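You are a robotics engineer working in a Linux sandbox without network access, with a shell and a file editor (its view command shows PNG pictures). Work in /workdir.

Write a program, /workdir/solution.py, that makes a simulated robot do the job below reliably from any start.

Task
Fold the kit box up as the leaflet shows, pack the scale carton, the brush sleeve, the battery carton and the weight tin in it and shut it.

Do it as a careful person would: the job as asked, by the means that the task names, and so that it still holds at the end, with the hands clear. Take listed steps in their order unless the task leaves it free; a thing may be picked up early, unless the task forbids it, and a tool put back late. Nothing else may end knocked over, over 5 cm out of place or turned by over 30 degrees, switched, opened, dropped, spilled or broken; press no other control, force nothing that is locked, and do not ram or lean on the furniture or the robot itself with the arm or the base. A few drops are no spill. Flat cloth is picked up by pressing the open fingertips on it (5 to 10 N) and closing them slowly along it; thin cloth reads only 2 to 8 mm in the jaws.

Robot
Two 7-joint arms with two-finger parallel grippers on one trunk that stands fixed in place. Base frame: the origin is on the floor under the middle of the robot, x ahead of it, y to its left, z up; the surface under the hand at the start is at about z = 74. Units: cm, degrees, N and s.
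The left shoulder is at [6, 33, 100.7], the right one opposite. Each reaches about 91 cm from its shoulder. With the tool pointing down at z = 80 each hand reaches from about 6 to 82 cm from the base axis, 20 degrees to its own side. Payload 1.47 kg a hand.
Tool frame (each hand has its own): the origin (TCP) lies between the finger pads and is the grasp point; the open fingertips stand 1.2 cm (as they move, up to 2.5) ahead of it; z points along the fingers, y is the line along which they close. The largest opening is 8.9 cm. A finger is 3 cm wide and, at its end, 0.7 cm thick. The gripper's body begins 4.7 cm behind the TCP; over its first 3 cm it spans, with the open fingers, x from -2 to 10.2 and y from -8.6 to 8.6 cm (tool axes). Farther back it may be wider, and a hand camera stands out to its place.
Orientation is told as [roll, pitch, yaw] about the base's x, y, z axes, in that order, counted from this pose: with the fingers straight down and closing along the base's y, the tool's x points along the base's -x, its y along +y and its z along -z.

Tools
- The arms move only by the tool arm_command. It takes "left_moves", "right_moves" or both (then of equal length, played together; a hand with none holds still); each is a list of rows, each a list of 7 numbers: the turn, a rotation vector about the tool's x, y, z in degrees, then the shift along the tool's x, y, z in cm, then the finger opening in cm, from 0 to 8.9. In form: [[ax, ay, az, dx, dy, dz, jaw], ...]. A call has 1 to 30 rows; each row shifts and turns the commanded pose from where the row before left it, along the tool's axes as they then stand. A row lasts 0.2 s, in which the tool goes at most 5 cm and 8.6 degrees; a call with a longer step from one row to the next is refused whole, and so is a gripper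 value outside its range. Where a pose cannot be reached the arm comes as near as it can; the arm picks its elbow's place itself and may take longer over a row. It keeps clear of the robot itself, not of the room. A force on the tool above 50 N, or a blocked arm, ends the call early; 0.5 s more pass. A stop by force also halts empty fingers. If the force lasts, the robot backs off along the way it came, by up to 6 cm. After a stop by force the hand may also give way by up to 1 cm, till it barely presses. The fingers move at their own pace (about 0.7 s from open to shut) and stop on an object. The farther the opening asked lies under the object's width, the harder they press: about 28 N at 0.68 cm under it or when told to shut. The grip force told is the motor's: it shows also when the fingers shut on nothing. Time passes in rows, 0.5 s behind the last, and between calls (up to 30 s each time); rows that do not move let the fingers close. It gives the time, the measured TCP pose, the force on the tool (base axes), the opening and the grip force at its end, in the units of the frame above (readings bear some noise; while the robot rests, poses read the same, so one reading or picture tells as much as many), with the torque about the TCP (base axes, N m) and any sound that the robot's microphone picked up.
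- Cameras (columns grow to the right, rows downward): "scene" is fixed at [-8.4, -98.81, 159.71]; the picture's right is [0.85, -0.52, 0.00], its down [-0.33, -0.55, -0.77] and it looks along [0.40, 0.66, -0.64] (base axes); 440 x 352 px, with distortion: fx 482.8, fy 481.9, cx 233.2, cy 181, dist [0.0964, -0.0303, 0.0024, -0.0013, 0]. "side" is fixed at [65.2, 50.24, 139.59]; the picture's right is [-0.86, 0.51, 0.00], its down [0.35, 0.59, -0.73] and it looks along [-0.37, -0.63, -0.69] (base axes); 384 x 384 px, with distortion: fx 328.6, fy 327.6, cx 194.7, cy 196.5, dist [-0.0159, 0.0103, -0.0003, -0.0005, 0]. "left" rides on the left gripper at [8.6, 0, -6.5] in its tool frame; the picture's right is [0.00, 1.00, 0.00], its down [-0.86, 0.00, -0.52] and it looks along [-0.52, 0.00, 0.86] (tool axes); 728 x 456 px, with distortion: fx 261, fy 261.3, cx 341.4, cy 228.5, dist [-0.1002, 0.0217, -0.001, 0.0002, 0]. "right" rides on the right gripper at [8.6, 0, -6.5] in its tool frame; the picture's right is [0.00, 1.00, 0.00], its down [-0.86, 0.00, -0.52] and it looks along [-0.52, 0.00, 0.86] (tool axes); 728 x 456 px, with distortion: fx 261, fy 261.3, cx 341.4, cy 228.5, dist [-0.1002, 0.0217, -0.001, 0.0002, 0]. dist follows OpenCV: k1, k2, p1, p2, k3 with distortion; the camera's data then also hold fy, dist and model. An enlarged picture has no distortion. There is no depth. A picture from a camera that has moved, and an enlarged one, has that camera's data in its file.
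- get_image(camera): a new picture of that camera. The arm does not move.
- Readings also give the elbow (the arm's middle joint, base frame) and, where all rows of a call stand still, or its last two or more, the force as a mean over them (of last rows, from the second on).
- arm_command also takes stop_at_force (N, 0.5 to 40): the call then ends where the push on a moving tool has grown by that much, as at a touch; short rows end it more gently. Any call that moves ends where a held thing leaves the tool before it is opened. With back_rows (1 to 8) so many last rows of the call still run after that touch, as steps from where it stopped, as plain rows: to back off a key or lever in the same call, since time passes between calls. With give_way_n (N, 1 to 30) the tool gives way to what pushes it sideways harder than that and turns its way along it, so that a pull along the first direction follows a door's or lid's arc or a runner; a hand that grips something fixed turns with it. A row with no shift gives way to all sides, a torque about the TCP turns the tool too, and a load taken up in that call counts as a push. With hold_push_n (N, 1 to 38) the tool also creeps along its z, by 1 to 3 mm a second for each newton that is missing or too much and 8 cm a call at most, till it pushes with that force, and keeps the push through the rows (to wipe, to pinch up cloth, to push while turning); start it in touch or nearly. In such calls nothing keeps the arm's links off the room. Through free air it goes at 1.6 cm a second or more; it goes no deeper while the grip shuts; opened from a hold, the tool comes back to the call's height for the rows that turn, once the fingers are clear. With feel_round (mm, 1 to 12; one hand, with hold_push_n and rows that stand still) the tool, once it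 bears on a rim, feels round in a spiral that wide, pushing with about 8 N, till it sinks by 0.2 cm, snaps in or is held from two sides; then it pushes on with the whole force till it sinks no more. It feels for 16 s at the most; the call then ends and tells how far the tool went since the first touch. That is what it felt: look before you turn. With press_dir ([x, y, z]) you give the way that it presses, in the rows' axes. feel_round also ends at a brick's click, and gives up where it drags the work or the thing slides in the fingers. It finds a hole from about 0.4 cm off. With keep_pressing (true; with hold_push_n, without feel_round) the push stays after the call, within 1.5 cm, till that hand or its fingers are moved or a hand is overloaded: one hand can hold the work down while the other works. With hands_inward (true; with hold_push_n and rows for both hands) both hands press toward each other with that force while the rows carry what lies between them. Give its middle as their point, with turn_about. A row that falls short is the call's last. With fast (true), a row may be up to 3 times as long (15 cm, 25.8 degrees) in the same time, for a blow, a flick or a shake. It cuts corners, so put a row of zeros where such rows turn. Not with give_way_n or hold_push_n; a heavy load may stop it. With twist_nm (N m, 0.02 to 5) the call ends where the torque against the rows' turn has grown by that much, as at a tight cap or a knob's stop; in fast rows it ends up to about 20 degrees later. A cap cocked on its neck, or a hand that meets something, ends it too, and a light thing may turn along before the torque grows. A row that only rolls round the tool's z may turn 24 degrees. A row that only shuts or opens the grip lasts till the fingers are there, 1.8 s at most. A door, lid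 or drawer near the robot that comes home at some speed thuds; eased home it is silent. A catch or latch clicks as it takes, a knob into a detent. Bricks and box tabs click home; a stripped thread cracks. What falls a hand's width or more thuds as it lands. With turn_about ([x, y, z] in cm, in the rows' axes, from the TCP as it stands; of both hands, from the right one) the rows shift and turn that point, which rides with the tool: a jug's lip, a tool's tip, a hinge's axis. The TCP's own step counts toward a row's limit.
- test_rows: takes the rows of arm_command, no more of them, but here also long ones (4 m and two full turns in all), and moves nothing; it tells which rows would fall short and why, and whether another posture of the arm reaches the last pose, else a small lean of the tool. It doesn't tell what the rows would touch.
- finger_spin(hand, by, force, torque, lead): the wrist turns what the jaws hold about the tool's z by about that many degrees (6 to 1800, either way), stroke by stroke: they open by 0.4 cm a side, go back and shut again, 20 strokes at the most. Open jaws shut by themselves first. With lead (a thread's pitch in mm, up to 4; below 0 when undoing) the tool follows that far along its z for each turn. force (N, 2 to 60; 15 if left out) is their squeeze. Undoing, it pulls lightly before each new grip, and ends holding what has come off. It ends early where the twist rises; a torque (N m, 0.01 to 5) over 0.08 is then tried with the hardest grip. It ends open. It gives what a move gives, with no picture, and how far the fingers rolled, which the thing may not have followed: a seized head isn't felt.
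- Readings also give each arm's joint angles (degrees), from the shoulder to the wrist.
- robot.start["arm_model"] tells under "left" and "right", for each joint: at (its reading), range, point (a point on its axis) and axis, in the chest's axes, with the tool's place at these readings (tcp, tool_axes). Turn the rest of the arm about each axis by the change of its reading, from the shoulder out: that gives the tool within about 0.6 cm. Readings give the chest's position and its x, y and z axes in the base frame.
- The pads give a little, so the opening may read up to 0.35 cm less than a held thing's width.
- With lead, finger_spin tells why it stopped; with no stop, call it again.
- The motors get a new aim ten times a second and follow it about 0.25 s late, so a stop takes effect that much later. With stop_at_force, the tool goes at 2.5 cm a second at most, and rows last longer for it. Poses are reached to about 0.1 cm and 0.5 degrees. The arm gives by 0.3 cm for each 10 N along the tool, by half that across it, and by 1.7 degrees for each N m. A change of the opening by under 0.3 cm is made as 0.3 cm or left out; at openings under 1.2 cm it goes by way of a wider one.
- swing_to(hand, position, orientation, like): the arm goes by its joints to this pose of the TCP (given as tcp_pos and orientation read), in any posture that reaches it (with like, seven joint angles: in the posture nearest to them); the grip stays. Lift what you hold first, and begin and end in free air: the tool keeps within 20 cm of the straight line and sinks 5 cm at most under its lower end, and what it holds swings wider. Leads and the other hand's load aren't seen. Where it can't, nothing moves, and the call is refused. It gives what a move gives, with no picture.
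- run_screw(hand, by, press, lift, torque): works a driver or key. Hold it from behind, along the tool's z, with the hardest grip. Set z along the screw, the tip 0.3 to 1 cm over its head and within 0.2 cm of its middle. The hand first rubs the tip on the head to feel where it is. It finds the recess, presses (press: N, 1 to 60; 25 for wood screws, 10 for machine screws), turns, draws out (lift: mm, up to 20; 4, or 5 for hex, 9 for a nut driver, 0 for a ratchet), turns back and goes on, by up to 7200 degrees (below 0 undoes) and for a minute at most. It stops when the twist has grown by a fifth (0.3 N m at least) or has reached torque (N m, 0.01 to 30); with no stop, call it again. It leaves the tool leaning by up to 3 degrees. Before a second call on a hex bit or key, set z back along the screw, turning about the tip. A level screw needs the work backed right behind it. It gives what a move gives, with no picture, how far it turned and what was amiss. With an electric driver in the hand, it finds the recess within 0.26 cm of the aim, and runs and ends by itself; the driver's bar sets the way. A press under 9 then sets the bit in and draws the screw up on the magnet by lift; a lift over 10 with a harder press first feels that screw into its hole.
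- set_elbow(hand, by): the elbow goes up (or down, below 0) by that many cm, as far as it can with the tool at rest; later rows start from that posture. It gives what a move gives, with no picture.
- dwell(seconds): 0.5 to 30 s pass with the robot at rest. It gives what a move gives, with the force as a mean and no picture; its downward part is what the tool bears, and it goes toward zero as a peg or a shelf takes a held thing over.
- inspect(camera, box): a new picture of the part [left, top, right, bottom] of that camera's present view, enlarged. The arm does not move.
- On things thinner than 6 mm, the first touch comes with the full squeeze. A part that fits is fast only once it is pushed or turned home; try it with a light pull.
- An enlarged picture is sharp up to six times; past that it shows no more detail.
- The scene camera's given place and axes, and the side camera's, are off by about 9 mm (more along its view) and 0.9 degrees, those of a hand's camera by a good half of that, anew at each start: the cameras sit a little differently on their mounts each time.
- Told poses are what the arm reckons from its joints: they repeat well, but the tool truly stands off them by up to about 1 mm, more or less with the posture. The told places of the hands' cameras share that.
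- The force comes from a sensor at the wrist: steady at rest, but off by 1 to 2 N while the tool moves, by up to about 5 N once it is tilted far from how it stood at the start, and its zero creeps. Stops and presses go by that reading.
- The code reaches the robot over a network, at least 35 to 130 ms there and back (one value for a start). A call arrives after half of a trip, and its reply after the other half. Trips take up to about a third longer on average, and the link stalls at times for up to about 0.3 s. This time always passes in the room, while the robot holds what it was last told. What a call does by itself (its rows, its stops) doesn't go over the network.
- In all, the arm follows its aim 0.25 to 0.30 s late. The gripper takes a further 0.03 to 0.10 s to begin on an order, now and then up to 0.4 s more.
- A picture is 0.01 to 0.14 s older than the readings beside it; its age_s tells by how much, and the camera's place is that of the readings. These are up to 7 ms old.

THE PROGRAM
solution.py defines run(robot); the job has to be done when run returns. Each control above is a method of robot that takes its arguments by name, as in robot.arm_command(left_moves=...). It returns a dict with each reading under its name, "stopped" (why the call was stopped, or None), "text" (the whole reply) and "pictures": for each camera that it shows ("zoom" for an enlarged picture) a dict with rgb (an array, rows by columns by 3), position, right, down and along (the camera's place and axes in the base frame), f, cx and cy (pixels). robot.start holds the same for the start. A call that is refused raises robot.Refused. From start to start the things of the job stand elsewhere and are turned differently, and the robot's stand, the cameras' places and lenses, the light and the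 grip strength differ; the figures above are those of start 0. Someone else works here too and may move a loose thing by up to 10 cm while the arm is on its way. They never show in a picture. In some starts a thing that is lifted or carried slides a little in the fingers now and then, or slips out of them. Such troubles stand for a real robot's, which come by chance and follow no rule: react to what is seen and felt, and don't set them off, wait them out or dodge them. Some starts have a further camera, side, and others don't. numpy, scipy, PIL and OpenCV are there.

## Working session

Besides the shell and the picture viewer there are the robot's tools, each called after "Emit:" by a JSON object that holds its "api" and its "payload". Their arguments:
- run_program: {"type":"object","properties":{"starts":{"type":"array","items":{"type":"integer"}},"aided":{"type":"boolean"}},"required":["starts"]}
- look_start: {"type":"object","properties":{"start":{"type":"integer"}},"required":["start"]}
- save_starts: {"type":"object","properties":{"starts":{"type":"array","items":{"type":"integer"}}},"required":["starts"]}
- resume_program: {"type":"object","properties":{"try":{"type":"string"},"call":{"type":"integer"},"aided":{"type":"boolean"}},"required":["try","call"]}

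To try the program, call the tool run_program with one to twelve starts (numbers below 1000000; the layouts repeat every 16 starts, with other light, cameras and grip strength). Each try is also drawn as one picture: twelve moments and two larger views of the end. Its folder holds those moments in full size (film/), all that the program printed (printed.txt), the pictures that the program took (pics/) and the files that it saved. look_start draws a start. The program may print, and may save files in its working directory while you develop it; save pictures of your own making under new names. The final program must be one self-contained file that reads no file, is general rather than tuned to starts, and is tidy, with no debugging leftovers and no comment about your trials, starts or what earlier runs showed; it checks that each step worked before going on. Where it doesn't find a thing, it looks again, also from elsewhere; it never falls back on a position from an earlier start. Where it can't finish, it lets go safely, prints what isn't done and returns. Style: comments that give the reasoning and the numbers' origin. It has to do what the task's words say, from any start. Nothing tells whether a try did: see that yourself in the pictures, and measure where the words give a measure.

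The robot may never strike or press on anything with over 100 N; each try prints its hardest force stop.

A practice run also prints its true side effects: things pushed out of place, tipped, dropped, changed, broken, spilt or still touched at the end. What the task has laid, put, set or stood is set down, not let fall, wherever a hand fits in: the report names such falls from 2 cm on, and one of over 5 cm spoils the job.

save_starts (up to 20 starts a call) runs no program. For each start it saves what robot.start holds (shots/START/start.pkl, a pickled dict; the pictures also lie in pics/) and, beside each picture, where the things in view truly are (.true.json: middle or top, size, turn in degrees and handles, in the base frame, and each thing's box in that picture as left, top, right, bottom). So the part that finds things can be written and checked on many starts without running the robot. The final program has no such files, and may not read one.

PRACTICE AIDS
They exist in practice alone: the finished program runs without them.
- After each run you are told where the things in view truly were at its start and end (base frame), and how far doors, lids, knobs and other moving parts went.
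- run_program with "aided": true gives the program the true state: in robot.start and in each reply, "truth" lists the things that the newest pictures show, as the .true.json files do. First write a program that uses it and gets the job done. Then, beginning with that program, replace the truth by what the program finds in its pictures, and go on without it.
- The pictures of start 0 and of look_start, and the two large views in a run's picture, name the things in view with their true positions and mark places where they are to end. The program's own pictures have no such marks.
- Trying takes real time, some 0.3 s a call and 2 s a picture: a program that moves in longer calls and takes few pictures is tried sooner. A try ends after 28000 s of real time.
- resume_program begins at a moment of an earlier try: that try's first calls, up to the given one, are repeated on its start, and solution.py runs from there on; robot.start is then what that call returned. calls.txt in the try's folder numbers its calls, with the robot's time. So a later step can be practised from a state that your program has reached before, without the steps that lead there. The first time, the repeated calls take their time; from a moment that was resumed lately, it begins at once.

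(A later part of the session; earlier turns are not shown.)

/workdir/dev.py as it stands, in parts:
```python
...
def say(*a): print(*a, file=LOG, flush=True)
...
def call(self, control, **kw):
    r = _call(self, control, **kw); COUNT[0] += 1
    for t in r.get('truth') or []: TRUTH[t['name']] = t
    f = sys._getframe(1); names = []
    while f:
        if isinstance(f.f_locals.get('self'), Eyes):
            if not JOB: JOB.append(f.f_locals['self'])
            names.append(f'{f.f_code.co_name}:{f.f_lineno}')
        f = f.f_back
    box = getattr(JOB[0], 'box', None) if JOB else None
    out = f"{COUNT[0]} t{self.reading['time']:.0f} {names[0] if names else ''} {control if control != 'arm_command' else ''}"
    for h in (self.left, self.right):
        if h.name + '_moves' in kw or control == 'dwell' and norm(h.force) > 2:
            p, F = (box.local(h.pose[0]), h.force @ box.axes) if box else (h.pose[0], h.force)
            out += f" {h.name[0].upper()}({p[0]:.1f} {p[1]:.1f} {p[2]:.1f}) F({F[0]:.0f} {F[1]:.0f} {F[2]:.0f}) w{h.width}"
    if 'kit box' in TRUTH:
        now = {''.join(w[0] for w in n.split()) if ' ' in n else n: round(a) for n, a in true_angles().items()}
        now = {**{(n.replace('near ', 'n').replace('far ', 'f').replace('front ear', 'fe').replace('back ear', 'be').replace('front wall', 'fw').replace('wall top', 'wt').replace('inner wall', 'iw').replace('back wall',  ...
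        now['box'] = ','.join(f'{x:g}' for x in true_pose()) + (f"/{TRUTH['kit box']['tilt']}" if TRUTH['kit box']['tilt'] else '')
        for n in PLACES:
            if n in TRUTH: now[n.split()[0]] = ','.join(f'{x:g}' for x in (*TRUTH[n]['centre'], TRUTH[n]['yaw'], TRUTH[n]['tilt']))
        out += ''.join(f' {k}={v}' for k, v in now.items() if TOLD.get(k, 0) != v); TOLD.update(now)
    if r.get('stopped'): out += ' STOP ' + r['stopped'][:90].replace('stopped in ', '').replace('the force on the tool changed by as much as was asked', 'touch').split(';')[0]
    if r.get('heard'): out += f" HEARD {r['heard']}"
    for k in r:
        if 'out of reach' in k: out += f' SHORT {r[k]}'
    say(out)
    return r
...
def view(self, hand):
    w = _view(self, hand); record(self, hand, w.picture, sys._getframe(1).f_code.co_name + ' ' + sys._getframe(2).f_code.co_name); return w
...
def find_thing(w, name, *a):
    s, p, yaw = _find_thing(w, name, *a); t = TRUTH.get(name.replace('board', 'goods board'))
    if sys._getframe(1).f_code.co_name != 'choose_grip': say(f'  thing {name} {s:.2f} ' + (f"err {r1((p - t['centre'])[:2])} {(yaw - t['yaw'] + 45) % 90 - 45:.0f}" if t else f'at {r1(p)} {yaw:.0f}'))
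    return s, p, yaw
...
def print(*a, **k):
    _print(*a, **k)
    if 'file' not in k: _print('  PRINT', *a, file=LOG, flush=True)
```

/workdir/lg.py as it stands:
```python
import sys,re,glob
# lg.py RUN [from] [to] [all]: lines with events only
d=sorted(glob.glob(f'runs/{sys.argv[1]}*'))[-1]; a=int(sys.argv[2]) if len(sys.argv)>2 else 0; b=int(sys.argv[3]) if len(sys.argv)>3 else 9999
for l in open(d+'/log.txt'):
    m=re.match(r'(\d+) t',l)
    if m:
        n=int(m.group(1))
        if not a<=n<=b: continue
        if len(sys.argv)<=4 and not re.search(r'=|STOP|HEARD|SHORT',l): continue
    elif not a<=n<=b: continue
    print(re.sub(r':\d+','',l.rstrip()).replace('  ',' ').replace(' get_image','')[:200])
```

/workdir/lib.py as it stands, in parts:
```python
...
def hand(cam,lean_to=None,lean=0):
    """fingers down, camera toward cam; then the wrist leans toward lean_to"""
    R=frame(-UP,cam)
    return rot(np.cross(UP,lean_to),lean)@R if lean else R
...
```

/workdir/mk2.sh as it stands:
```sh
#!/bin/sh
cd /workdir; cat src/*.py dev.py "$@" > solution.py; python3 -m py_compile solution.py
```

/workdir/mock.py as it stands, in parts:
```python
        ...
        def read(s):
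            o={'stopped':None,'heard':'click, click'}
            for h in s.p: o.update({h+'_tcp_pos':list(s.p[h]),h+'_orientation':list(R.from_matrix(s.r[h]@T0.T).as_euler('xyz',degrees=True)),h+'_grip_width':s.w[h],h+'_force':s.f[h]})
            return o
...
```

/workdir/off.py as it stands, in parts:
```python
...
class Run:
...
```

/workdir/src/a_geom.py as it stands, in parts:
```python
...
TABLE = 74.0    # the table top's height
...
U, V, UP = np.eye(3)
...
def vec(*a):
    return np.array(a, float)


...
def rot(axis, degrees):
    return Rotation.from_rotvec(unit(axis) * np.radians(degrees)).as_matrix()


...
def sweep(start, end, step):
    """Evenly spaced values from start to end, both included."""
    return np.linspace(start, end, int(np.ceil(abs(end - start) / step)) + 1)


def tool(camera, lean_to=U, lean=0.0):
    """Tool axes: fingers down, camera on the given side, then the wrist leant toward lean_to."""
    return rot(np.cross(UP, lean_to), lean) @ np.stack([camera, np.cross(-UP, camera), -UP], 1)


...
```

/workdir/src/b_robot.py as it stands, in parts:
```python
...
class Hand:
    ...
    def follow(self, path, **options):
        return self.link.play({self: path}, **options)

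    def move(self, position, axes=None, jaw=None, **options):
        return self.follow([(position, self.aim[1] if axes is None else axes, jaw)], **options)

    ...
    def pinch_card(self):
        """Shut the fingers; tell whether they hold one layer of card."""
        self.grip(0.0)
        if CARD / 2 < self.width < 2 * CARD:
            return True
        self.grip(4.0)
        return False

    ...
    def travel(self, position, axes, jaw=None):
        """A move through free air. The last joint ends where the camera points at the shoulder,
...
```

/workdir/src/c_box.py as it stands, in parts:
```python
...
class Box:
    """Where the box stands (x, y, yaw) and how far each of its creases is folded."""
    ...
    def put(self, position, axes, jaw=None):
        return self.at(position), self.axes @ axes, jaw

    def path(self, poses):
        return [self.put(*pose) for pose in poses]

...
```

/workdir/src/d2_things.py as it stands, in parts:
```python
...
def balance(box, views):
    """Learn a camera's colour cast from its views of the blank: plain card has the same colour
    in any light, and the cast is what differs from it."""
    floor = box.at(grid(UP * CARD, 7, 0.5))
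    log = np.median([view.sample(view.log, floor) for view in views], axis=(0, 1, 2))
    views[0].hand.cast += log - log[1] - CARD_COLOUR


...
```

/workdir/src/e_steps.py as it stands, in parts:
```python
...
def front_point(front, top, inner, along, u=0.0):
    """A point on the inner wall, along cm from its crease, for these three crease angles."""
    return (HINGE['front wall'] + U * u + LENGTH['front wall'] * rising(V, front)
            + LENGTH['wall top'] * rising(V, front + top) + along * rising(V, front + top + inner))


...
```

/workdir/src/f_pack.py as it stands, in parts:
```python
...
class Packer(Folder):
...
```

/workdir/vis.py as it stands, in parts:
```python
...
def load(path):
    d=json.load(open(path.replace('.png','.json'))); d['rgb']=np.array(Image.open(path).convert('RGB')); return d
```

```bash
cd /workdir; python3 rep.py 068; python3 lg.py 068_start203 255 290 all
```

```text
== runs/068_start200
  33 survey 43.6,-17.1,5.3 leaflet [np.float64(61.5), np.float64(0.08000000000000002)] mounts -0.2,-0.1,-0.5,0.3,0.4,0.1 -0.2,0.4,-0.2,0.3,-0.3,0.2
  590 gap -3
  590 PRINT The box is folded, packed and shut.
  see min [0.16, 0.16, 0.17, 0.18] Fmax (39, 278, 'hold')
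   ns85 fs84 fs81 fbe86 ns82 nbe86 fs82 ffe81 ns84 nfe81 nw87 fw89 f72 bw34
   sc-0.56 sc0.67 sc0.66 sc0.68 sc0.48 br-0.10 br0.76 br0.65 br0.58 br0.73 ba0.13 ba0.70 ba0.52 ba0.72 ba0.60 we0.11 we0.84 we0.58 we0.88 we0.97
== runs/068_start201
  33 survey 49.1,-16.9,-31.5 leaflet [np.float64(71.5), np.float64(0.040000000000000036)] mounts -0.8,-0.1,0.3,-0.1,0.3,-0.7 0.5,0.6,-0.4,-0.0,-0.4,-0.6
  264 t548 roll_front_wall L(3.5 6.6 6.3) F(1 0 1) w3.8 STOP row 19 (left hand): the held thing left the tool
  527 PRINT Trying again: the battery carton has moved
  617 gap -3
  617 PRINT The box is folded, packed and shut.
  see min [0.15, 0.15, 0.16, 0.18] Fmax (39, 70, 'hold')
   ns87 fs83 fs79 fbe86 ns83 nbe87 fs81 ffe81 ns84 nfe82 nw88 fw87 f70 bw33
   sc-0.50 sc0.63 sc0.65 sc0.63 sc0.45 br-0.23 br0.76 br0.73 br0.53 br0.65 ba0.15 ba0.57 ba0.89 ba0.15 ba0.94 ba0.78 ba0.75 ba0.58 we0.12 we0.82 we0.58 we0.88 we0.93
== runs/068_start203
  33 survey 39.4,-18.2,19.4 leaflet [np.float64(67.75), np.float64(0.14)] mounts 0.1,0.5,-0.6,-0.4,-0.2,0.3 0.1,0.0,-0.2,-0.1,-0.4,-0.2
  278 t540 crease_inner_wall L(-1.0 11.9 5.4) F(2 -3 2) w0.28 SHORT row 21 (row 21: joint 6 at its end (1 is at the shoulder); short by 0.4 cm and 4.0 degrees)
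  278 PRINT Trying again: left hand out of reach, approached as far as the arm can
  279 t541 attempt L(-1.2 11.6 7.2) F(7 -1 0) w0.28 SHORT row 1 (row 1: joint 6 at its end (1 is at the shoulder); short by 1.0 cm and 1.0 degrees)
  279 PRINT Stopped because left hand out of reach, approached as far as the arm can. Not done: fold the tray; fold the lid; pack the scale carton; pack the
  281 t544 stand_clear L(-1.5 11.2 8.2) F(-0 -0 -0) w2.32 SHORT row 1 (row 1: joint 6 at its end (1 is at the shoulder); short by 1.9 cm and 0.0 degrees)
  281 PRINT The left hand stays where it is: left hand out of reach, approached as far as the arm can
  283 t546 stand_clear R(-0.8 -7.7 20.0) F(-0 0 0) w0.0 SHORT row 5 (row 5: the arm would meet the other arm; short by 2.0 cm and 0.0 degrees)
  283 PRINT The right hand stays where it is: right hand out of reach, approached as far as the arm can
  see min [0.2, 0.21, 0.22, 0.22] Fmax (39, 218, 'hold')
   ns84 fs84 fs81 fbe84 ns82 nbe86 fs81 ffe83 ns83 nfe82
   
== runs/068_start204
  33 survey 46.5,-11.3,10.3 leaflet [np.float64(63.75), np.float64(-0.07999999999999999)] mounts 0.3,-0.2,-0.5,-0.2,-0.3,0.1 0.5,-0.5,-0.7,-0.5,-0.1,0.5
  437 t865 push_lid R(-3.4 -24.5 12.3) F(-0 0 0) w0.0 STOP row 12 (left hand): the force on the tool passed its limit at 50 N (the reading
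  437 PRINT Trying again: stopped in row 12 (left hand): the force on the tool passed its limit at 50 N (the readings are from after the stop); the commande
  609 gap 0
  609 PRINT The box is folded, packed and shut.
  see min [0.17, 0.18, 0.19, 0.19] Fmax (42, 277, 'hold')
   ns84 fs84 fs82 fbe86 ns83 nbe85 fs82 ffe83 ns83 nfe80 nw87 fw88 f69 bw34
   sc-0.55 sc0.67 sc0.65 sc0.82 sc0.60 br-0.27 br0.59 br0.56 br0.54 br0.70 ba-0.01 ba0.58 ba0.35 ba0.75 ba0.56 we-0.02 we0.82 we0.57 we0.87 we0.95
255 t494 stroke L(0.2 15.4 6.3) F(-1 10 3) w4.2
256 t496 stroke L(0.1 17.1 6.3) F(-1 -0 -0) w4.0
257 t496 stroke L(0.1 17.1 7.3) F(-1 -0 -0) w4.0
258 t498 look L(0.1 12.0 18.1) F(-0 0 -0) w4.0
259 t499 look L(-0.1 11.9 17.9) F(-0 0 -0) w4.0
260 t499 view
 see 260 0.22 at 43.6,-17.2,3.1
261 t502 stroke L(0.0 17.7 8.5) F(-0 -1 -0) w4.0
262 t503 stroke L(-0.1 17.8 8.5) F(-0 -0 -0) w4.0
263 t504 stroke L(-0.0 17.8 3.0) F(-0 -0 -0) w4.0
264 t505 stroke L(-0.1 17.7 2.7) F(-3 1 7) w4.0
265 t507 stroke L(0.0 16.9 2.7) F(-1 4 7) w4.08
266 t514 stroke L(0.0 14.3 8.8) F(-0 2 0) w4.04
267 t520 stroke L(-0.1 9.6 12.4) F(-1 1 1) w4.04
268 t524 stroke L(-0.0 17.9 12.4) F(-0 -0 -0) w4.0
269 t525 stroke L(0.0 17.9 13.4) F(-0 -0 0) w4.0
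270 t526 look L(0.0 12.0 18.1) F(-0 -0 0) w4.0
271 t527 look L(-0.0 12.0 18.0) F(-0 -0 -0) w4.0
272 t527 view
 see 272 0.20 at 43.6,-17.1,3.2
273 t531 crease_inner_wall L(-1.8 21.7 13.9) F(0 -1 0) w8.0
274 t531 crease_inner_wall L(-1.9 21.6 14.0) F(-0 -1 0) w8.0
275 t533 crease_inner_wall L(-0.9 17.5 7.8) F(1 -1 -0) w8.0
276 t534 crease_inner_wall L(-0.9 14.7 9.0) F(0 1 -0) w1.48
277 t536 crease_inner_wall L(-1.0 14.7 9.0) F(2 1 0) w0.28
278 t540 crease_inner_wall L(-1.0 11.9 5.4) F(2 -3 2) w0.28 SHORT row 21 (row 21: joint 6 at its end (1 is at the shoulder); short by 0.4 cm and 4.0 degrees)
 PRINT Trying again: left hand out of reach, approached as far as the arm can
279 t541 attempt L(-1.2 11.6 7.2) F(7 -1 0) w0.28 SHORT row 1 (row 1: joint 6 at its end (1 is at the shoulder); short by 1.0 cm and 1.0 degrees)
 PRINT Stopped because left hand out of reach, approached as far as the arm can. Not done: fold the tray; fold the lid; pack the scale carton; pack the brush sleeve; pack the battery carton; pack the 
280 t543 stand_clear L(-1.2 11.6 7.2) F(-0 0 -0) w2.32
281 t544 stand_clear L(-1.5 11.2 8.2) F(-0 -0 -0) w2.32 SHORT row 1 (row 1: joint 6 at its end (1 is at the shoulder); short by 1.9 cm and 0.0 degrees)
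 PRINT The left hand stays where it is: left hand out of reach, approached as far as the arm can
282 t544 stand_clear R(-0.8 -7.8 3.1) F(-0 0 0) w0.0
283 t546 stand_clear R(-0.8 -7.7 20.0) F(-0 0 0) w0.0 SHORT row 5 (row 5: the arm would meet the other arm; short by 2.0 cm and 0.0 degrees)
 PRINT The right hand stays where it is: right hand out of reach, approached as far as the arm can
```

```bash
cd /workdir && ls runs/068_start203 | head -8; ls runs/068_start203/film; tail -8 runs/068_start203/calls.txt | cut -c1-300; python3 - <<'E'
import pickle,glob,numpy as np
s=pickle.load(open('shots/11/start.pkl','rb')); m=s['arm_model']
for k,v in m.items():
    print(k, v if not isinstance(v,dict) else '')
    if isinstance(v,dict):
        for kk,vv in v.items(): print('  ',kk,vv)
for r in ('200','201','203','204'):
  print(r)
  for f in sorted(glob.glob(f'runs/068_start{r}/p0*.pkl')):
    p=pickle.load(open(f,'rb'))
    if p['hand']=='left' and 150<p['call']<290: print(p['call'],p['tag'],p['read']['left_joint angles'],p['read']['left_elbow'],p['state'][0].round(1))
E
```

```text
calls.txt
film
film.png
log.txt
p0007.pkl
p0010.pkl
p0013.pkl
p0016.pkl
00_0s.png
01_26s.png
02_53s.png
03_77s.png
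04_102s.png
05_129s.png
06_172s.png
07_227s.png
08_284s.png
09_366s.png
10_459s.png
11_546s.png
276 534.5 s arm_command
277 535.5 s arm_command
278 540.3 s arm_command
279 541.4 s arm_command
280 542.7 s arm_command
281 543.5 s arm_command
282 544.3 s arm_command
283 545.8 s arm_command
left 
   at [39.85, -9.11, -12.55, 122.92, -2.17, 66.02, -151.55]
   range [[-175.0, 175.0], [-116.0, 118.0], [-175.0, 175.0], [-3.0, 181.0], [-175.0, 175.0], [-95.0, 178.0], [-175.0, 175.0]]
   point [[6.0, 33.0, 0.0], [6.0, 33.0, 0.0], [2.44, 35.97, 28.93], [7.05, 33.61, 29.74], [37.5, 17.52, 22.88], [37.5, 17.52, 22.88], [44.19, 13.91, 13.18]]
   axis [[0.0, 0.0, -1.0], [0.6408, 0.7677, 0.0], [0.1215, -0.1015, -0.9874], [0.4609, 0.8868, -0.0344], [-0.804, 0.4336, 0.4069], [0.4748, 0.8801, 0.0002], [0.0003, -0.0004, 1.0]]
   slides [False, False, False, False, False, False, False]
   tcp [44.18, 13.92, -1.8]
   tool_axes [[-1.0, -0.0018, 0.0003], [-0.0018, 1.0, 0.0004], [-0.0003, 0.0004, -1.0]]
right 
   at [83.65, -26.35, -48.79, 116.0, -19.72, 82.45, -139.33]
   range [[-175.0, 175.0], [-116.0, 118.0], [-175.0, 175.0], [-3.0, 181.0], [-175.0, 175.0], [-95.0, 178.0], [-175.0, 175.0]]
   point [[6.0, -33.0, 0.0], [6.0, -33.0, 0.0], [4.56, -45.93, 26.25], [8.83, -43.28, 27.79], [37.01, -22.52, 30.57], [37.01, -22.52, 30.57], [42.79, -17.57, 20.88]]
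   axis [[0.0, 0.0, 1.0], [-0.9939, 0.1106, 0.0], [-0.0491, -0.4412, 0.8961], [-0.5801, 0.7429, 0.334], [0.7523, 0.6459, -0.1301], [-0.6515, 0.7587, -0.0005], [0.0013, 0.0004, -1.0]]
   slides [False, False, False, False, False, False, False]
   tcp [42.81, -17.56, 5.9]
   tool_axes [[-1.0, 0.0002, -0.0013], [0.0002, 1.0, 0.0004], [0.0013, 0.0004, -1.0]]
200
180 look fold_ear [-4.2, 30.1, 58.6, 100.5, -27.9, 65.7, 155.8] [23.3, 29.81, 124.72] [ 39.9 -13.8   2.8]
190 look fold_ear [-2.1, 28.2, 55.7, 101.0, -25.9, 64.2, 154.3] [22.59, 29.29, 125.11] [ 39.8 -13.9   2.9]
193 look fold_ear [-10.7, 13.0, 69.1, 118.7, -14.2, 57.7, 158.8] [15.21, 29.69, 128.8] [ 39.8 -13.9   2.9]
203 look fold_ear [-85.0, -5.9, 138.8, 119.6, 4.8, 56.1, 144.4] [8.79, 25.8, 129.41] [ 39.8 -13.8   2.9]
206 look crease_inner_wall [-93.7, -6.7, 138.8, 118.9, 5.5, 56.3, 44.9] [9.9, 25.91, 129.28] [ 39.8 -13.8   2.7]
218 look lift [-90.2, -7.1, 135.3, 119.0, 6.1, 55.8, 44.5] [9.7, 25.7, 129.3] [ 39.8 -13.9   2.7]
230 look lift [-84.6, -8.6, 129.4, 118.2, 7.9, 56.6, 43.1] [9.3, 25.0, 129.2] [ 39.8 -14.    2.7]
245 look roll_front_wall [19.6, 5.9, 27.5, 118.6, -3.2, 56.1, 51.8] [12.41, 28.09, 129.4] [ 39.8 -14.    2.7]
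274 look hold [41.2, 2.0, 3.8, 115.8, -0.1, 62.4, 47.7] [10.51, 28.59, 129.78] [39.8 -3.7  2.7]
286 look hold [40.8, 19.5, 13.8, 93.3, -5.0, 67.7, 58.9] [16.2, 22.49, 126.61] [40.  -3.6  3.1]
201
194 look fold_ear [26.4, 37.4, 19.3, 74.2, -12.1, 70.3, 133.5] [24.7, 21.79, 121.01] [ 48.9 -15.4  -2.3]
204 look fold_ear [26.4, 38.0, 19.6, 73.0, -12.8, 71.4, 133.8] [24.9, 21.7, 120.7] [ 49.  -15.4  -2.2]
207 look fold_ear [24.6, 19.3, 25.5, 102.1, -9.1, 60.8, 140.8] [17.91, 25.11, 126.8] [ 49.  -15.4  -2.4]
217 look fold_ear [15.9, 20.9, 35.5, 102.2, -13.6, 61.5, 144.1] [19.1, 26.11, 126.51] [ 49.  -15.4  -2.1]
220 look crease_inner_wall [1.0, 28.6, 47.1, 96.5, -22.4, 65.1, 52.3] [23.1, 28.81, 124.69] [ 49.1 -15.4  -2.2]
232 look lift [3.1, 27.8, 44.6, 96.5, -21.3, 64.4, 51.4] [22.79, 28.38, 124.9] [ 49.2 -15.4  -2.3]
244 look lift [4.8, 27.5, 42.5, 96.0, -20.3, 64.6, 50.5] [22.6, 28.0, 124.91] [ 49.2 -15.6  -2.5]
259 look roll_front_wall [32.4, 21.5, 8.5, 97.0, -3.5, 61.8, 39.8] [18.7, 24.0, 126.12] [ 49.2 -15.5  -2.2]
289 look hold [41.9, 18.7, -2.6, 94.2, 0.8, 67.3, 37.0] [16.79, 23.61, 126.79] [49.3 -6.  -2.3]
203
222 look fold_ear [-94.5, -40.7, 122.4, 86.7, 35.6, 72.2, 116.6] [12.09, 12.19, 121.11] [ 43.5 -17.    3.5]
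232 look fold_ear [-94.8, -41.3, 122.4, 85.9, 35.5, 72.8, 116.6] [12.18, 12.0, 120.9] [ 43.6 -17.    3.3]
235 look fold_ear [-70.0, -27.3, 115.0, 106.8, 27.5, 63.9, 127.5] [5.18, 16.91, 125.69] [ 43.6 -17.    3.3]
245 look fold_ear [-77.3, -21.7, 124.8, 107.5, 20.3, 61.4, 133.0] [7.19, 18.8, 126.79] [ 43.6 -17.    3.3]
248 look crease_inner_wall [-96.8, -18.3, 138.3, 106.9, 14.1, 60.0, 39.4] [10.97, 20.6, 127.31] [ 43.7 -17.    3.4]
260 look lift [-93.3, -19.7, 134.3, 106.6, 16.3, 60.7, 37.9] [10.49, 19.9, 127.09] [ 43.6 -17.    3.3]
272 look lift [-89.2, -21.0, 129.5, 106.7, 18.7, 60.8, 36.1] [9.89, 19.3, 126.81] [ 43.6 -17.2   3.1]
204
180 look fold_ear [-5.2, 20.8, 46.0, 105.3, -16.9, 60.8, 139.8] [20.1, 30.5, 126.79] [44.1 -6.6  2.7]
190 look fold_ear [-5.2, 21.6, 46.0, 104.6, -17.4, 61.4, 140.0] [20.38, 30.5, 126.61] [44.4 -6.4  2.7]
193 look fold_ear [-7.6, -0.5, 52.0, 125.5, 0.6, 55.0, 136.3] [9.5, 29.3, 130.0] [44.4 -6.3  2.5]
203 look fold_ear [-27.4, -0.5, 72.1, 125.2, 0.8, 55.1, 136.6] [9.5, 29.2, 130.0] [44.4 -6.5  2.6]
206 look crease_inner_wall [-37.6, 11.8, 76.6, 121.2, -13.7, 56.9, 49.0] [14.8, 33.3, 129.08] [44.4 -6.5  2.5]
218 look lift [-36.2, 8.8, 74.7, 122.2, -10.6, 55.8, 46.3] [13.71, 32.43, 129.4] [44.2 -6.5  2.4]
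230 look lift [-35.2, 9.6, 73.7, 121.6, -10.9, 56.3, 46.9] [14.09, 32.48, 129.3] [44.3 -6.7  2.5]
245 look roll_front_wall [17.0, 3.2, 19.4, 121.5, -1.1, 56.0, 39.4] [11.81, 29.38, 129.69] [44.2 -6.6  2.5]
273 look hold [35.2, -0.9, -0.7, 119.2, 0.1, 61.8, 37.1] [9.9, 30.3, 130.1] [44.2  3.8  2.7]
285 look hold [34.9, 14.1, 10.4, 100.7, -2.8, 65.3, 48.4] [15.38, 25.31, 127.81] [44.5  3.6  2. ]
```

View /workdir/runs/068_start203/film.png

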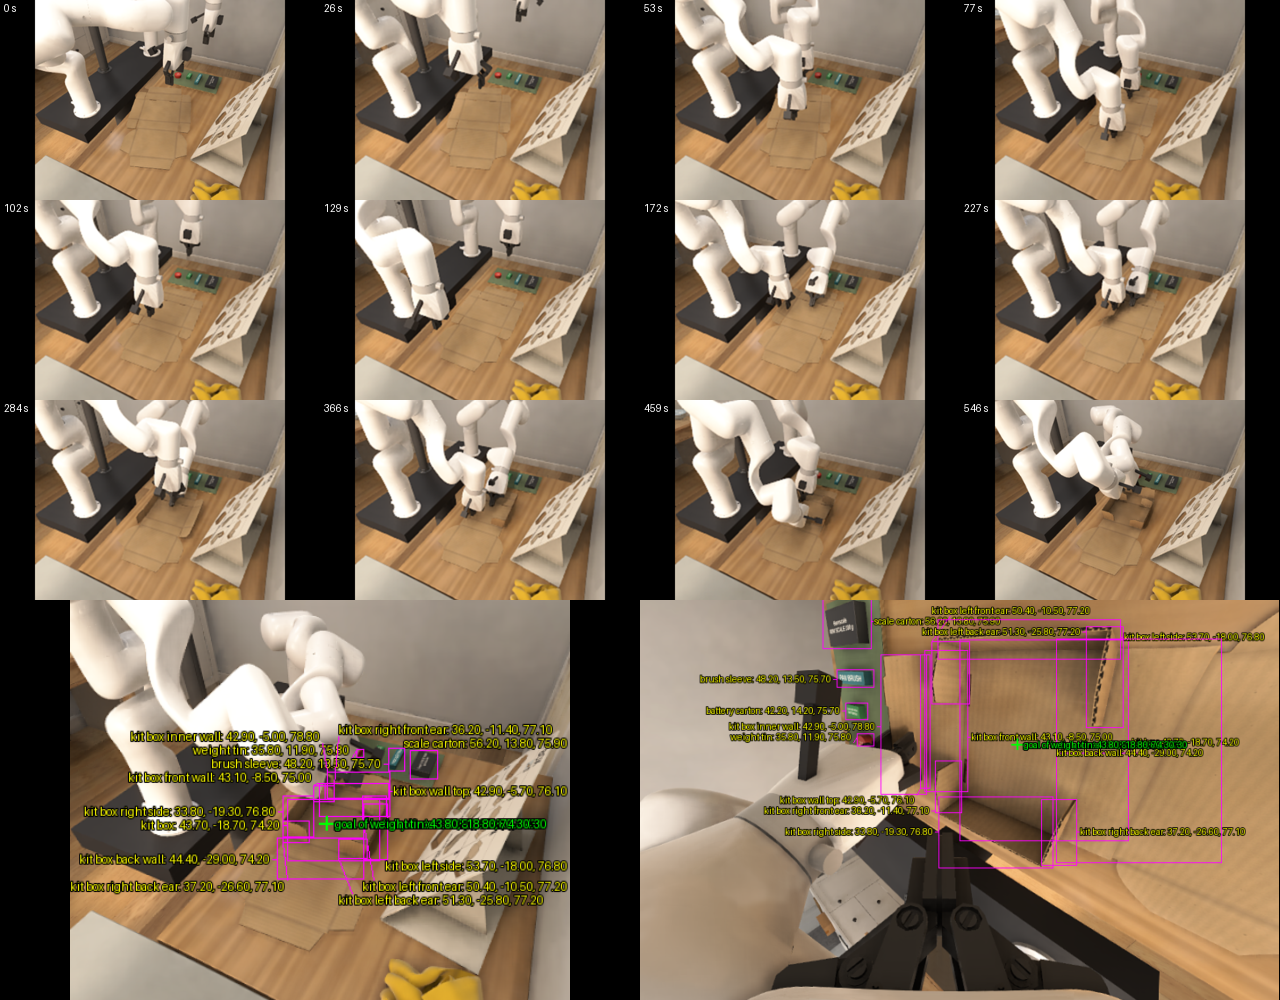

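```bash
cd /workdir && cat mkres.py; python3 mkres.py 068_start203 272; sed -n 1,30p exp/r2.py
```

```text
# mkres.py RUN CALL : prints a state(job) function for resuming at that picture call
from off import *
r=Run(sys.argv[1]); n=int(sys.argv[2]); p=r.ps[max(k for k in r.ps if k<=n)]
ns=[k for k,q in r.ps.items() if q['tag'].startswith('view_from') and q['hand']=='left']
balance(Box(tpose(r.ps[ns[0]])),[r.view(k) for k in ns])
m={q['hand']:q['mount'].round(3).tolist() for q in r.ps.values()}; t=r.ps[max(r.ps)]['truth']['goods board']
print(f'''

def resumed(robot):
    job = Packer(robot); job.box = Box({p['state'][0].round(2).tolist()}); job.box.angles.update({ {k:float(v) for k,v in p['state'][1].items()} })
    job.left.mount, job.right.mount = vec(*{m['left']}), vec(*{m['right']}); job.left.cast += vec(*{r.link.left.cast.astype(float).round(3).tolist()})
    job.board = [vec({t['centre'][0]}, {t['centre'][1]}, TABLE), {t['yaw']+90}]
    return job
''')


def resumed(robot):
    job = Packer(robot); job.box = Box([41.97, -4.74, -1.56]); job.box.angles.update({'front wall': 90.0, 'wall top': 90.0, 'inner wall': 90.0, 'back wall': 34.0, 'lid': 2.0, 'flap': 71.0, 'near side': 90.0, 'near wing': 87.0, 'near front ear': 90.0, 'near back ear': 86.0, 'far side': 90.0, 'far wing': 87.0, 'far front ear': 90.0, 'far back ear': 86.0})
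    job.left.mount, job.right.mount = vec(*[0.349, 0.156, 0.714, -0.096, -0.307, -0.1]), vec(*[-0.33, -0.095, 0.044, 0.103, 0.179, -0.225]); job.left.cast += vec(*[0.076, 0.0, -0.064])
    job.board = [vec(44.7, 17.0, TABLE), -16.0]
    return job


DROPS = {'brush sleeve': [4.0], 'battery carton': [2.0], 'weight tin': []}
_set_down = Packer.set_down
def set_down(self, name, o):
    if DROPS[name] and self.holding():
        v = DROPS[name].pop(0); hand = self.left; p = self.box.local(hand.aim[0]); g = PLACES[name][0].copy(); g[2] = p[2]
        t = (p[1] - v) / (p[1] - g[1]); jaw = hand.jaw; q = p + (g - p) * t
        if name[:2] == 'ba': q[0] = -3
        hand.travel(*self.box.put(q, tool(PLACES[name][1])))
        print('INJECT drop', name, v); hand.grip(jaw + 1.2); self.link.dwell(1); hand.grip(jaw)
    _set_down(self, name, o)
Packer.set_down = set_down
N = [0, 0]
_follow = Hand.follow
def follow(self, path, **o):
    r = _follow(self, path, **o)
    if sys._getframe(1).f_code.co_name == 'swing':
        N[0] += 1
        if N[0] == 2: print('INJECT block'); return 'block'
    return r
Hand.follow = follow
_lg = lid_gapTraceback (most recent call last):
  File "/workdir/mkres.py", line 5, in <module>
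    balance(Box(tpose(r.ps[ns[0]])),[r.view(k) for k in ns])
                ~~~~~^^^^^^^^^^^^^
  File "/workdir/off.py", line 9, in tpose
    def tpose(p): t=p['truth']['kit box']; return vec(*t['centre'][:2],(t['yaw']+360)%360-180)
                    ~~~~~~~~~~^^^^^^^^^^^
KeyError: 'kit box'
```

```bash
cd /workdir && cat off.py && cat > mkres.py <<'E'
# mkres.py RUN CALL : prints a resumed(robot) function for resuming at that picture call (works for unaided runs too)
from off import *
r=Run(sys.argv[1]); n=int(sys.argv[2]); p=r.ps[max(k for k in r.ps if k<=n)]
ns=[k for k,q in r.ps.items() if q['tag'].startswith('view_from') and q['hand']=='left']
first=min(k for k,q in r.ps.items() if q['state'])
balance(Box(r.ps[first]['state'][0]),[r.view(k) for k in ns])
m={q['hand']:q['mount'].round(3).tolist() for q in r.ps.values()}
_,place,yaw=find_thing(r.view(first),'board',vec(46,16,0),16,lambda _:TABLE)
print(f'''

def resumed(robot):
    job = Packer(robot); job.box = Box({p['state'][0].round(2).tolist()}); job.box.angles.update({ {k:float(v) for k,v in p['state'][1].items()} })
    job.left.mount, job.right.mount = vec(*{m['left']}), vec(*{m['right']}); job.left.cast += vec(*{r.link.left.cast.astype(float).round(3).tolist()})
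    job.board = [vec(*{place.round(2).tolist()}), {yaw:.1f}]
    return job
''')
E
python3 mkres.py 068_start203 272 | tee exp/j1.py
python3 - <<'E'
t=open('/workdir/dev.py').read()
t=t.replace("""w{h.width}"
""","""w{h.width}"
            out += ' J[' + ' '.join(f'{a:.0f}' for a in self.reading[h.name + '_joint angles']) + ']'
""")
open('/workdir/dev.py','w').write(t)
E
cat lg.py
```

```text
# offline harness
import pickle,glob,sys,time,types
src=''.join(open(f).read() for f in sorted(glob.glob('/workdir/src/*.py')))
exec(compile(src,'src','exec'))
from PIL import Image
np.set_printoptions(precision=2,suppress=True,linewidth=200)
NAMES = {'near side': 'right side', 'far side': 'left side', 'near wing': 'right lid wing', 'far wing': 'left lid wing', 'flap': 'lid flap',
         'near front ear': 'right front ear', 'far front ear': 'left front ear', 'near back ear': 'right back ear', 'far back ear': 'left back ear'}
def tpose(p): t=p['truth']['kit box']; return vec(*t['centre'][:2],(t['yaw']+360)%360-180)
def tang(p): return {n:p['truth']['kit box '+NAMES.get(n,n)]['now'] for n in CREASES if 'kit box '+NAMES.get(n,n) in p['truth']}
class Run:
    def __init__(s,name):
        s.d=sorted(glob.glob(f'/workdir/runs/{name}*'))[-1]; s.ps={int(f[-8:-4]):pickle.load(open(f,'rb')) for f in sorted(glob.glob(s.d+'/p*.pkl'))}
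        s.link=Link(types.SimpleNamespace(start=next(iter(s.ps.values()))['read']))
    def view(s,n):
        p=s.ps[n]; s.link.reading=p['read']; return View(p,getattr(s.link,p['hand']))
    def calib(s):
        ns=[n for n,p in s.ps.items() if p['tag']=='survey'][:6]
        if not ns:
            for p in s.ps.values(): getattr(s.link,p['hand']).mount=p['mount']
            return
        vs=[s.view(n) for n in ns]; sc,pose=search_blank(vs[1]); b=Box(pose); calibrate(b,vs,(s.link.left,s.link.right)); s.survey=vs; s.box=b
        return round(float(sc),2),b.pose-tpose(s.ps[ns[0]])
def draw(box,w):
    im=cv2.resize(w.rgb,None,fx=2,fy=2,interpolation=cv2.INTER_CUBIC); P,T,D=box_lines(box,w)
    for p,t,d in zip(P,T,D):
        a,b=[tuple(np.rint((w.project(p+k*t)*2+0.5)*16).astype(int).tolist()) for k in(-.3,.3)]; cv2.line(im,a,b,(0,0,255) if d else (0,255,0),1,cv2.LINE_AA,4)
    return im


def resumed(robot):
    job = Packer(robot); job.box = Box([43.63, -17.17, 3.08]); job.box.angles.update({'front wall': 27.0, 'wall top': 0.0, 'inner wall': 0.0, 'back wall': 0.0, 'lid': 0.0, 'flap': 0.0, 'near side': 83.0, 'near wing': 0.0, 'near front ear': 82.0, 'near back ear': 86.0, 'far side': 81.0, 'far wing': 0.0, 'far front ear': 83.0, 'far back ear': 84.0})
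    job.left.mount, job.right.mount = vec(*[0.056, 0.523, -0.578, -0.429, -0.236, 0.259]), vec(*[0.108, 0.004, -0.171, -0.091, -0.431, -0.185]); job.left.cast += vec(*[0.053, 0.0, -0.061])
    job.board = [vec(*[46.08, 14.19, 74.0]), 3.1]
    return job

import sys,re,glob
# lg.py RUN [from] [to] [all]: lines with events only
d=sorted(glob.glob(f'runs/{sys.argv[1]}*'))[-1]; a=int(sys.argv[2]) if len(sys.argv)>2 else 0; b=int(sys.argv[3]) if len(sys.argv)>3 else 9999
for l in open(d+'/log.txt'):
    m=re.match(r'(\d+) t',l)
    if m:
        n=int(m.group(1))
        if not a<=n<=b: continue
        if len(sys.argv)<=4 and not re.search(r'=|STOP|HEARD|SHORT',l): continue
    elif not a<=n<=b: continue
    print(re.sub(r':\d+','',l.rstrip()).replace('  ',' ').replace(' get_image','')[:200])
```

```bash
cd /workdir && cat >> exp/j1.py <<'E'

def run(robot):
    job = resumed(robot); hand, box = job.left, job.box; job.right.jaw = 0.0
    def at(front, top, inner, jaw, along=5.2):
        axes = tool(U, V, 90 - front - top - inner) @ rot(V, 8)
        return front_point(front, top, inner, along, -1), axes, jaw
    position, axes = at(38, 0, 0, 8.0, 6.4)[0], at(45, 0, 0, 8.0)[1]
    hand.travel(*box.put(position - axes[:, 2] * 6 + UP * 2, axes, 8.0))
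    hand.move(box.at(position), step=2)
    hand.follow(box.path(at(44 + 8 * t, 0, 0, 7 - 5.5 * t, 6.2 - t) for t in sweep(0, 1, 0.2)))
    hand.pinch_card()
    ts = sweep(0.04, 1, 0.04)
    for k in range(0, 25, 3):
        try: hand.follow(box.path(at(np.interp(t, [0, 0.6], [52, 1]), 5 * t, 130 * t, 0.0) for t in ts[k:k+3]))
        except Failed as e: print(e); break
        say('   elbow', job.link.reading['left_elbow'], job.link.reading['right_elbow'], job.link.reading['right_joint angles'])
E
./mk2.sh exp/j1.py
```

```text
(no output)
```

Emit:
{"api": "resume_program", "payload": {"try": "068_start203", "call": 272}}

```text
start 203: the program ran to its end; ended at 542 s after 12 calls; force stops 0; side effects: kit is still touched; kit inner is still touched; picture: runs/069_start203/film.png
truly, at the start (base frame, cm): kit box middle [39.6, -18.1, 74.1], turned -161.0 degrees; scale carton middle [56.2, 13.8, 75.9], turned -88.0 degrees; kit box inside top [39.6, -18.2, 74.3], turned -161.0 degrees; brush sleeve middle [48.2, 13.5, 75.7], turned -88.0 degrees; battery carton middle [42.2, 14.2, 75.7], turned -88.0 degrees; weight tin middle [35.8, 11.9, 75.8], turned -88.0 degrees; goods board middle [46.2, 13.4, 74.4], turned -88.0 degrees; kit box left back ear middle [54.6, -23.7, 74.1], turned to 0.0 degrees (shut 90.0, open 0.0); kit box back wall middle [43.0, -27.8, 74.1], turned to -0.0 degrees (shut 90.0, open 0.0); kit box left side middle [51.2, -14.0, 74.1], turned to 0.0 degrees (shut 90.0, open 0.0); kit box left lid wing middle [56.9, -33.7, 74.1], turned to 0.0 degrees (shut 90.0, open 0.0); kit box lid middle [46.2, -37.1, 74.1], turned to 0.0 degrees (shut 90.0, open 0.0); kit box left front ear middle [47.8, -4.3, 74.1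], turned to -0.0 degrees (shut 90.0, open 0.0); leaflet middle [75.1, -18.7, 87.3], turned -98.0 degrees; kit box front wall middle [36.1, -8.3, 74.1], turned to -0.0 degrees (shut 90.0, open 0.0); kit box right back ear middle [31.4, -31.8, 74.1], turned to 0.0 degrees (shut 90.0, open 0.0)
truly, at the end (base frame, cm): kit box middle [43.7, -17.1, 74.1], turned -177.0 degrees; scale carton middle [56.2, 13.8, 75.9], turned -88.0 degrees; kit box inside top [43.8, -17.2, 74.3], turned -177.0 degrees; brush sleeve middle [48.2, 13.5, 75.7], turned -88.0 degrees; battery carton middle [42.2, 14.2, 75.7], turned -88.0 degrees; weight tin middle [35.8, 11.9, 75.8], turned -88.0 degrees; kit box inner wall middle [43.0, -4.4, 77.0], turned to 85.6 degrees (shut 90.0, open 0.0); kit box back wall middle [44.4, -27.4, 74.2], turned to 0.3 degrees (shut 90.0, open 0.0); kit box wall top middle [42.9, -3.8, 74.5], turned to 22.5 degrees (shut 90.0, open 0.0); kit box front wall middle [43.1, -6.7, 74.2], turned to 1.7 degrees (shut 90.0, open 0.0); kit box right back ear middle [37.2, -25.0, 77.1], turned to 85.9 degrees (shut 90.0, open 0.0); kit box left back ear middle [51.3, -24.2, 77.2], turned to 84.7 degrees (shut 90.0, open 0.0); kit box right front ear middle [36.3, -9.8, 77.1], turned to 83.0 degrees (shut 90.0, open 0.0); kit box left front ear middle [50.4, -8.9, 77.2], turned to 81.6 degrees (shut 90.0, open 0.0); kit box right side middle [33.8, -17.7, 76.8], turned to 83.8 degrees (shut 90.0, open 0.0); kit box left side middle [53.8, -16.4, 76.8], turned to 81.9 degrees (shut 90.0, open 0.0)
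truly, parts that move: kit box left back ear turns from 90 (shut) to 0 (open) degrees: 0 at the start, -13.3 to 143.3 on the way, 84.7 at the end; kit box back wall turns from 90 (shut) to 0 (open) degrees: -0 at the start, -0 to 0.3 on the way, 0.3 at the end; kit box left side turns from 90 (shut) to 0 (open) degrees: 0 at the start, 0 to 141 on the way, 81.9 at the end; kit box left lid wing turns from 90 (shut) to 0 (open) degrees: 0 at the start, 0 to 0.1 on the way, 0 at the end; kit box lid turns from 90 (shut) to 0 (open) degrees: 0 at the start, 0 to 0 on the way, -0 at the end; kit box left front ear turns from 90 (shut) to 0 (open) degrees: -0 at the start, -13.3 to 138.6 on the way, 81.6 at the end; kit box front wall turns from 90 (shut) to 0 (open) degrees: -0 at the start, -0 to 56.4 on the way, 1.7 at the end; kit box right back ear turns from 90 (shut) to 0 (open) degrees: 0 at the start, -23.1 to 146.1 on the way, 85.9 at the end
left hand out of reach, approached as far as the arm can
```

```bash
cd /workdir; cut -c1-170 runs/069_start203/log.txt
```

```text
1 t529   L(40.7 4.3 88.0) F(0 -0 -0) w8.0 J[-72 21 109 149 74 10 -33]
2 t530   L(40.6 4.3 88.0) F(0 -1 0) w8.0 J[-72 22 108 150 74 10 -34]
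3 t531   L(41.6 0.2 81.8) F(0 -0 0) w8.0 J[-28 27 69 136 108 5 -70]
4 t533   L(41.8 -2.6 83.1) F(1 1 0) w1.48 J[-25 43 79 128 103 -20 -68]
5 t534   L(41.8 -2.5 83.0) F(4 1 1) w0.32 J[-24 43 78 127 103 -20 -68]
6 t535   L(41.8 -2.4 82.7) F(-1 1 1) w0.32 J[-20 48 79 122 106 -31 -73]
   elbow [28.93, 35.89, 119.5] [19.9, -32.29, 127.02] [7.0, 17.7, -10.9, 138.7, 64.2, 52.6, -61.3]
7 t536   L(41.8 -2.2 82.2) F(-1 1 3) w0.32 J[-15 50 77 118 109 -38 -76]
   elbow [29.8, 34.21, 118.49] [19.9, -32.29, 127.02] [7.0, 17.7, -10.9, 138.7, 64.3, 52.6, -61.4]
8 t538   L(41.8 -2.2 81.5) F(-1 1 4) w0.32 J[-9 52 75 112 110 -46 -78]
   elbow [30.5, 31.7, 117.48] [19.9, -32.29, 127.02] [7.0, 17.7, -10.9, 138.7, 64.3, 52.6, -61.4]
9 t539   L(41.8 -2.4 80.6) F(-1 2 4) w0.32 J[-2 55 71 106 111 -53 -80]
   elbow [31.08, 28.99, 116.19] [19.9, -32.29, 127.02] [7.0, 17.7, -10.9, 138.7, 64.3, 52.6, -61.3]
10 t540   L(41.8 -2.8 79.7) F(-1 1 4) w0.32 J[4 58 68 99 112 -59 -81]
   elbow [31.4, 26.09, 114.59] [19.9, -32.29, 127.02] [7.0, 17.7, -10.9, 138.7, 64.3, 52.6, -61.3]
11 t541   L(41.9 -4.3 79.7) F(-1 1 3) w0.32 J[23 68 62 73 113 -80 -90]
   elbow [30.02, 17.79, 109.48] [19.8, -32.29, 127.02] [7.0, 17.7, -10.9, 138.7, 64.3, 52.6, -61.4]
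12 t542   L(41.9 -5.3 79.5) F(3 -1 2) w0.32 J[46 80 44 29 122 -95 -110] SHORT row 3 (row 3: joint 6 at its end (1 is at the shoulder); short by 0.3 cm and 4.0 degrees)
  PRINT left hand out of reach, approached as far as the arm can
```

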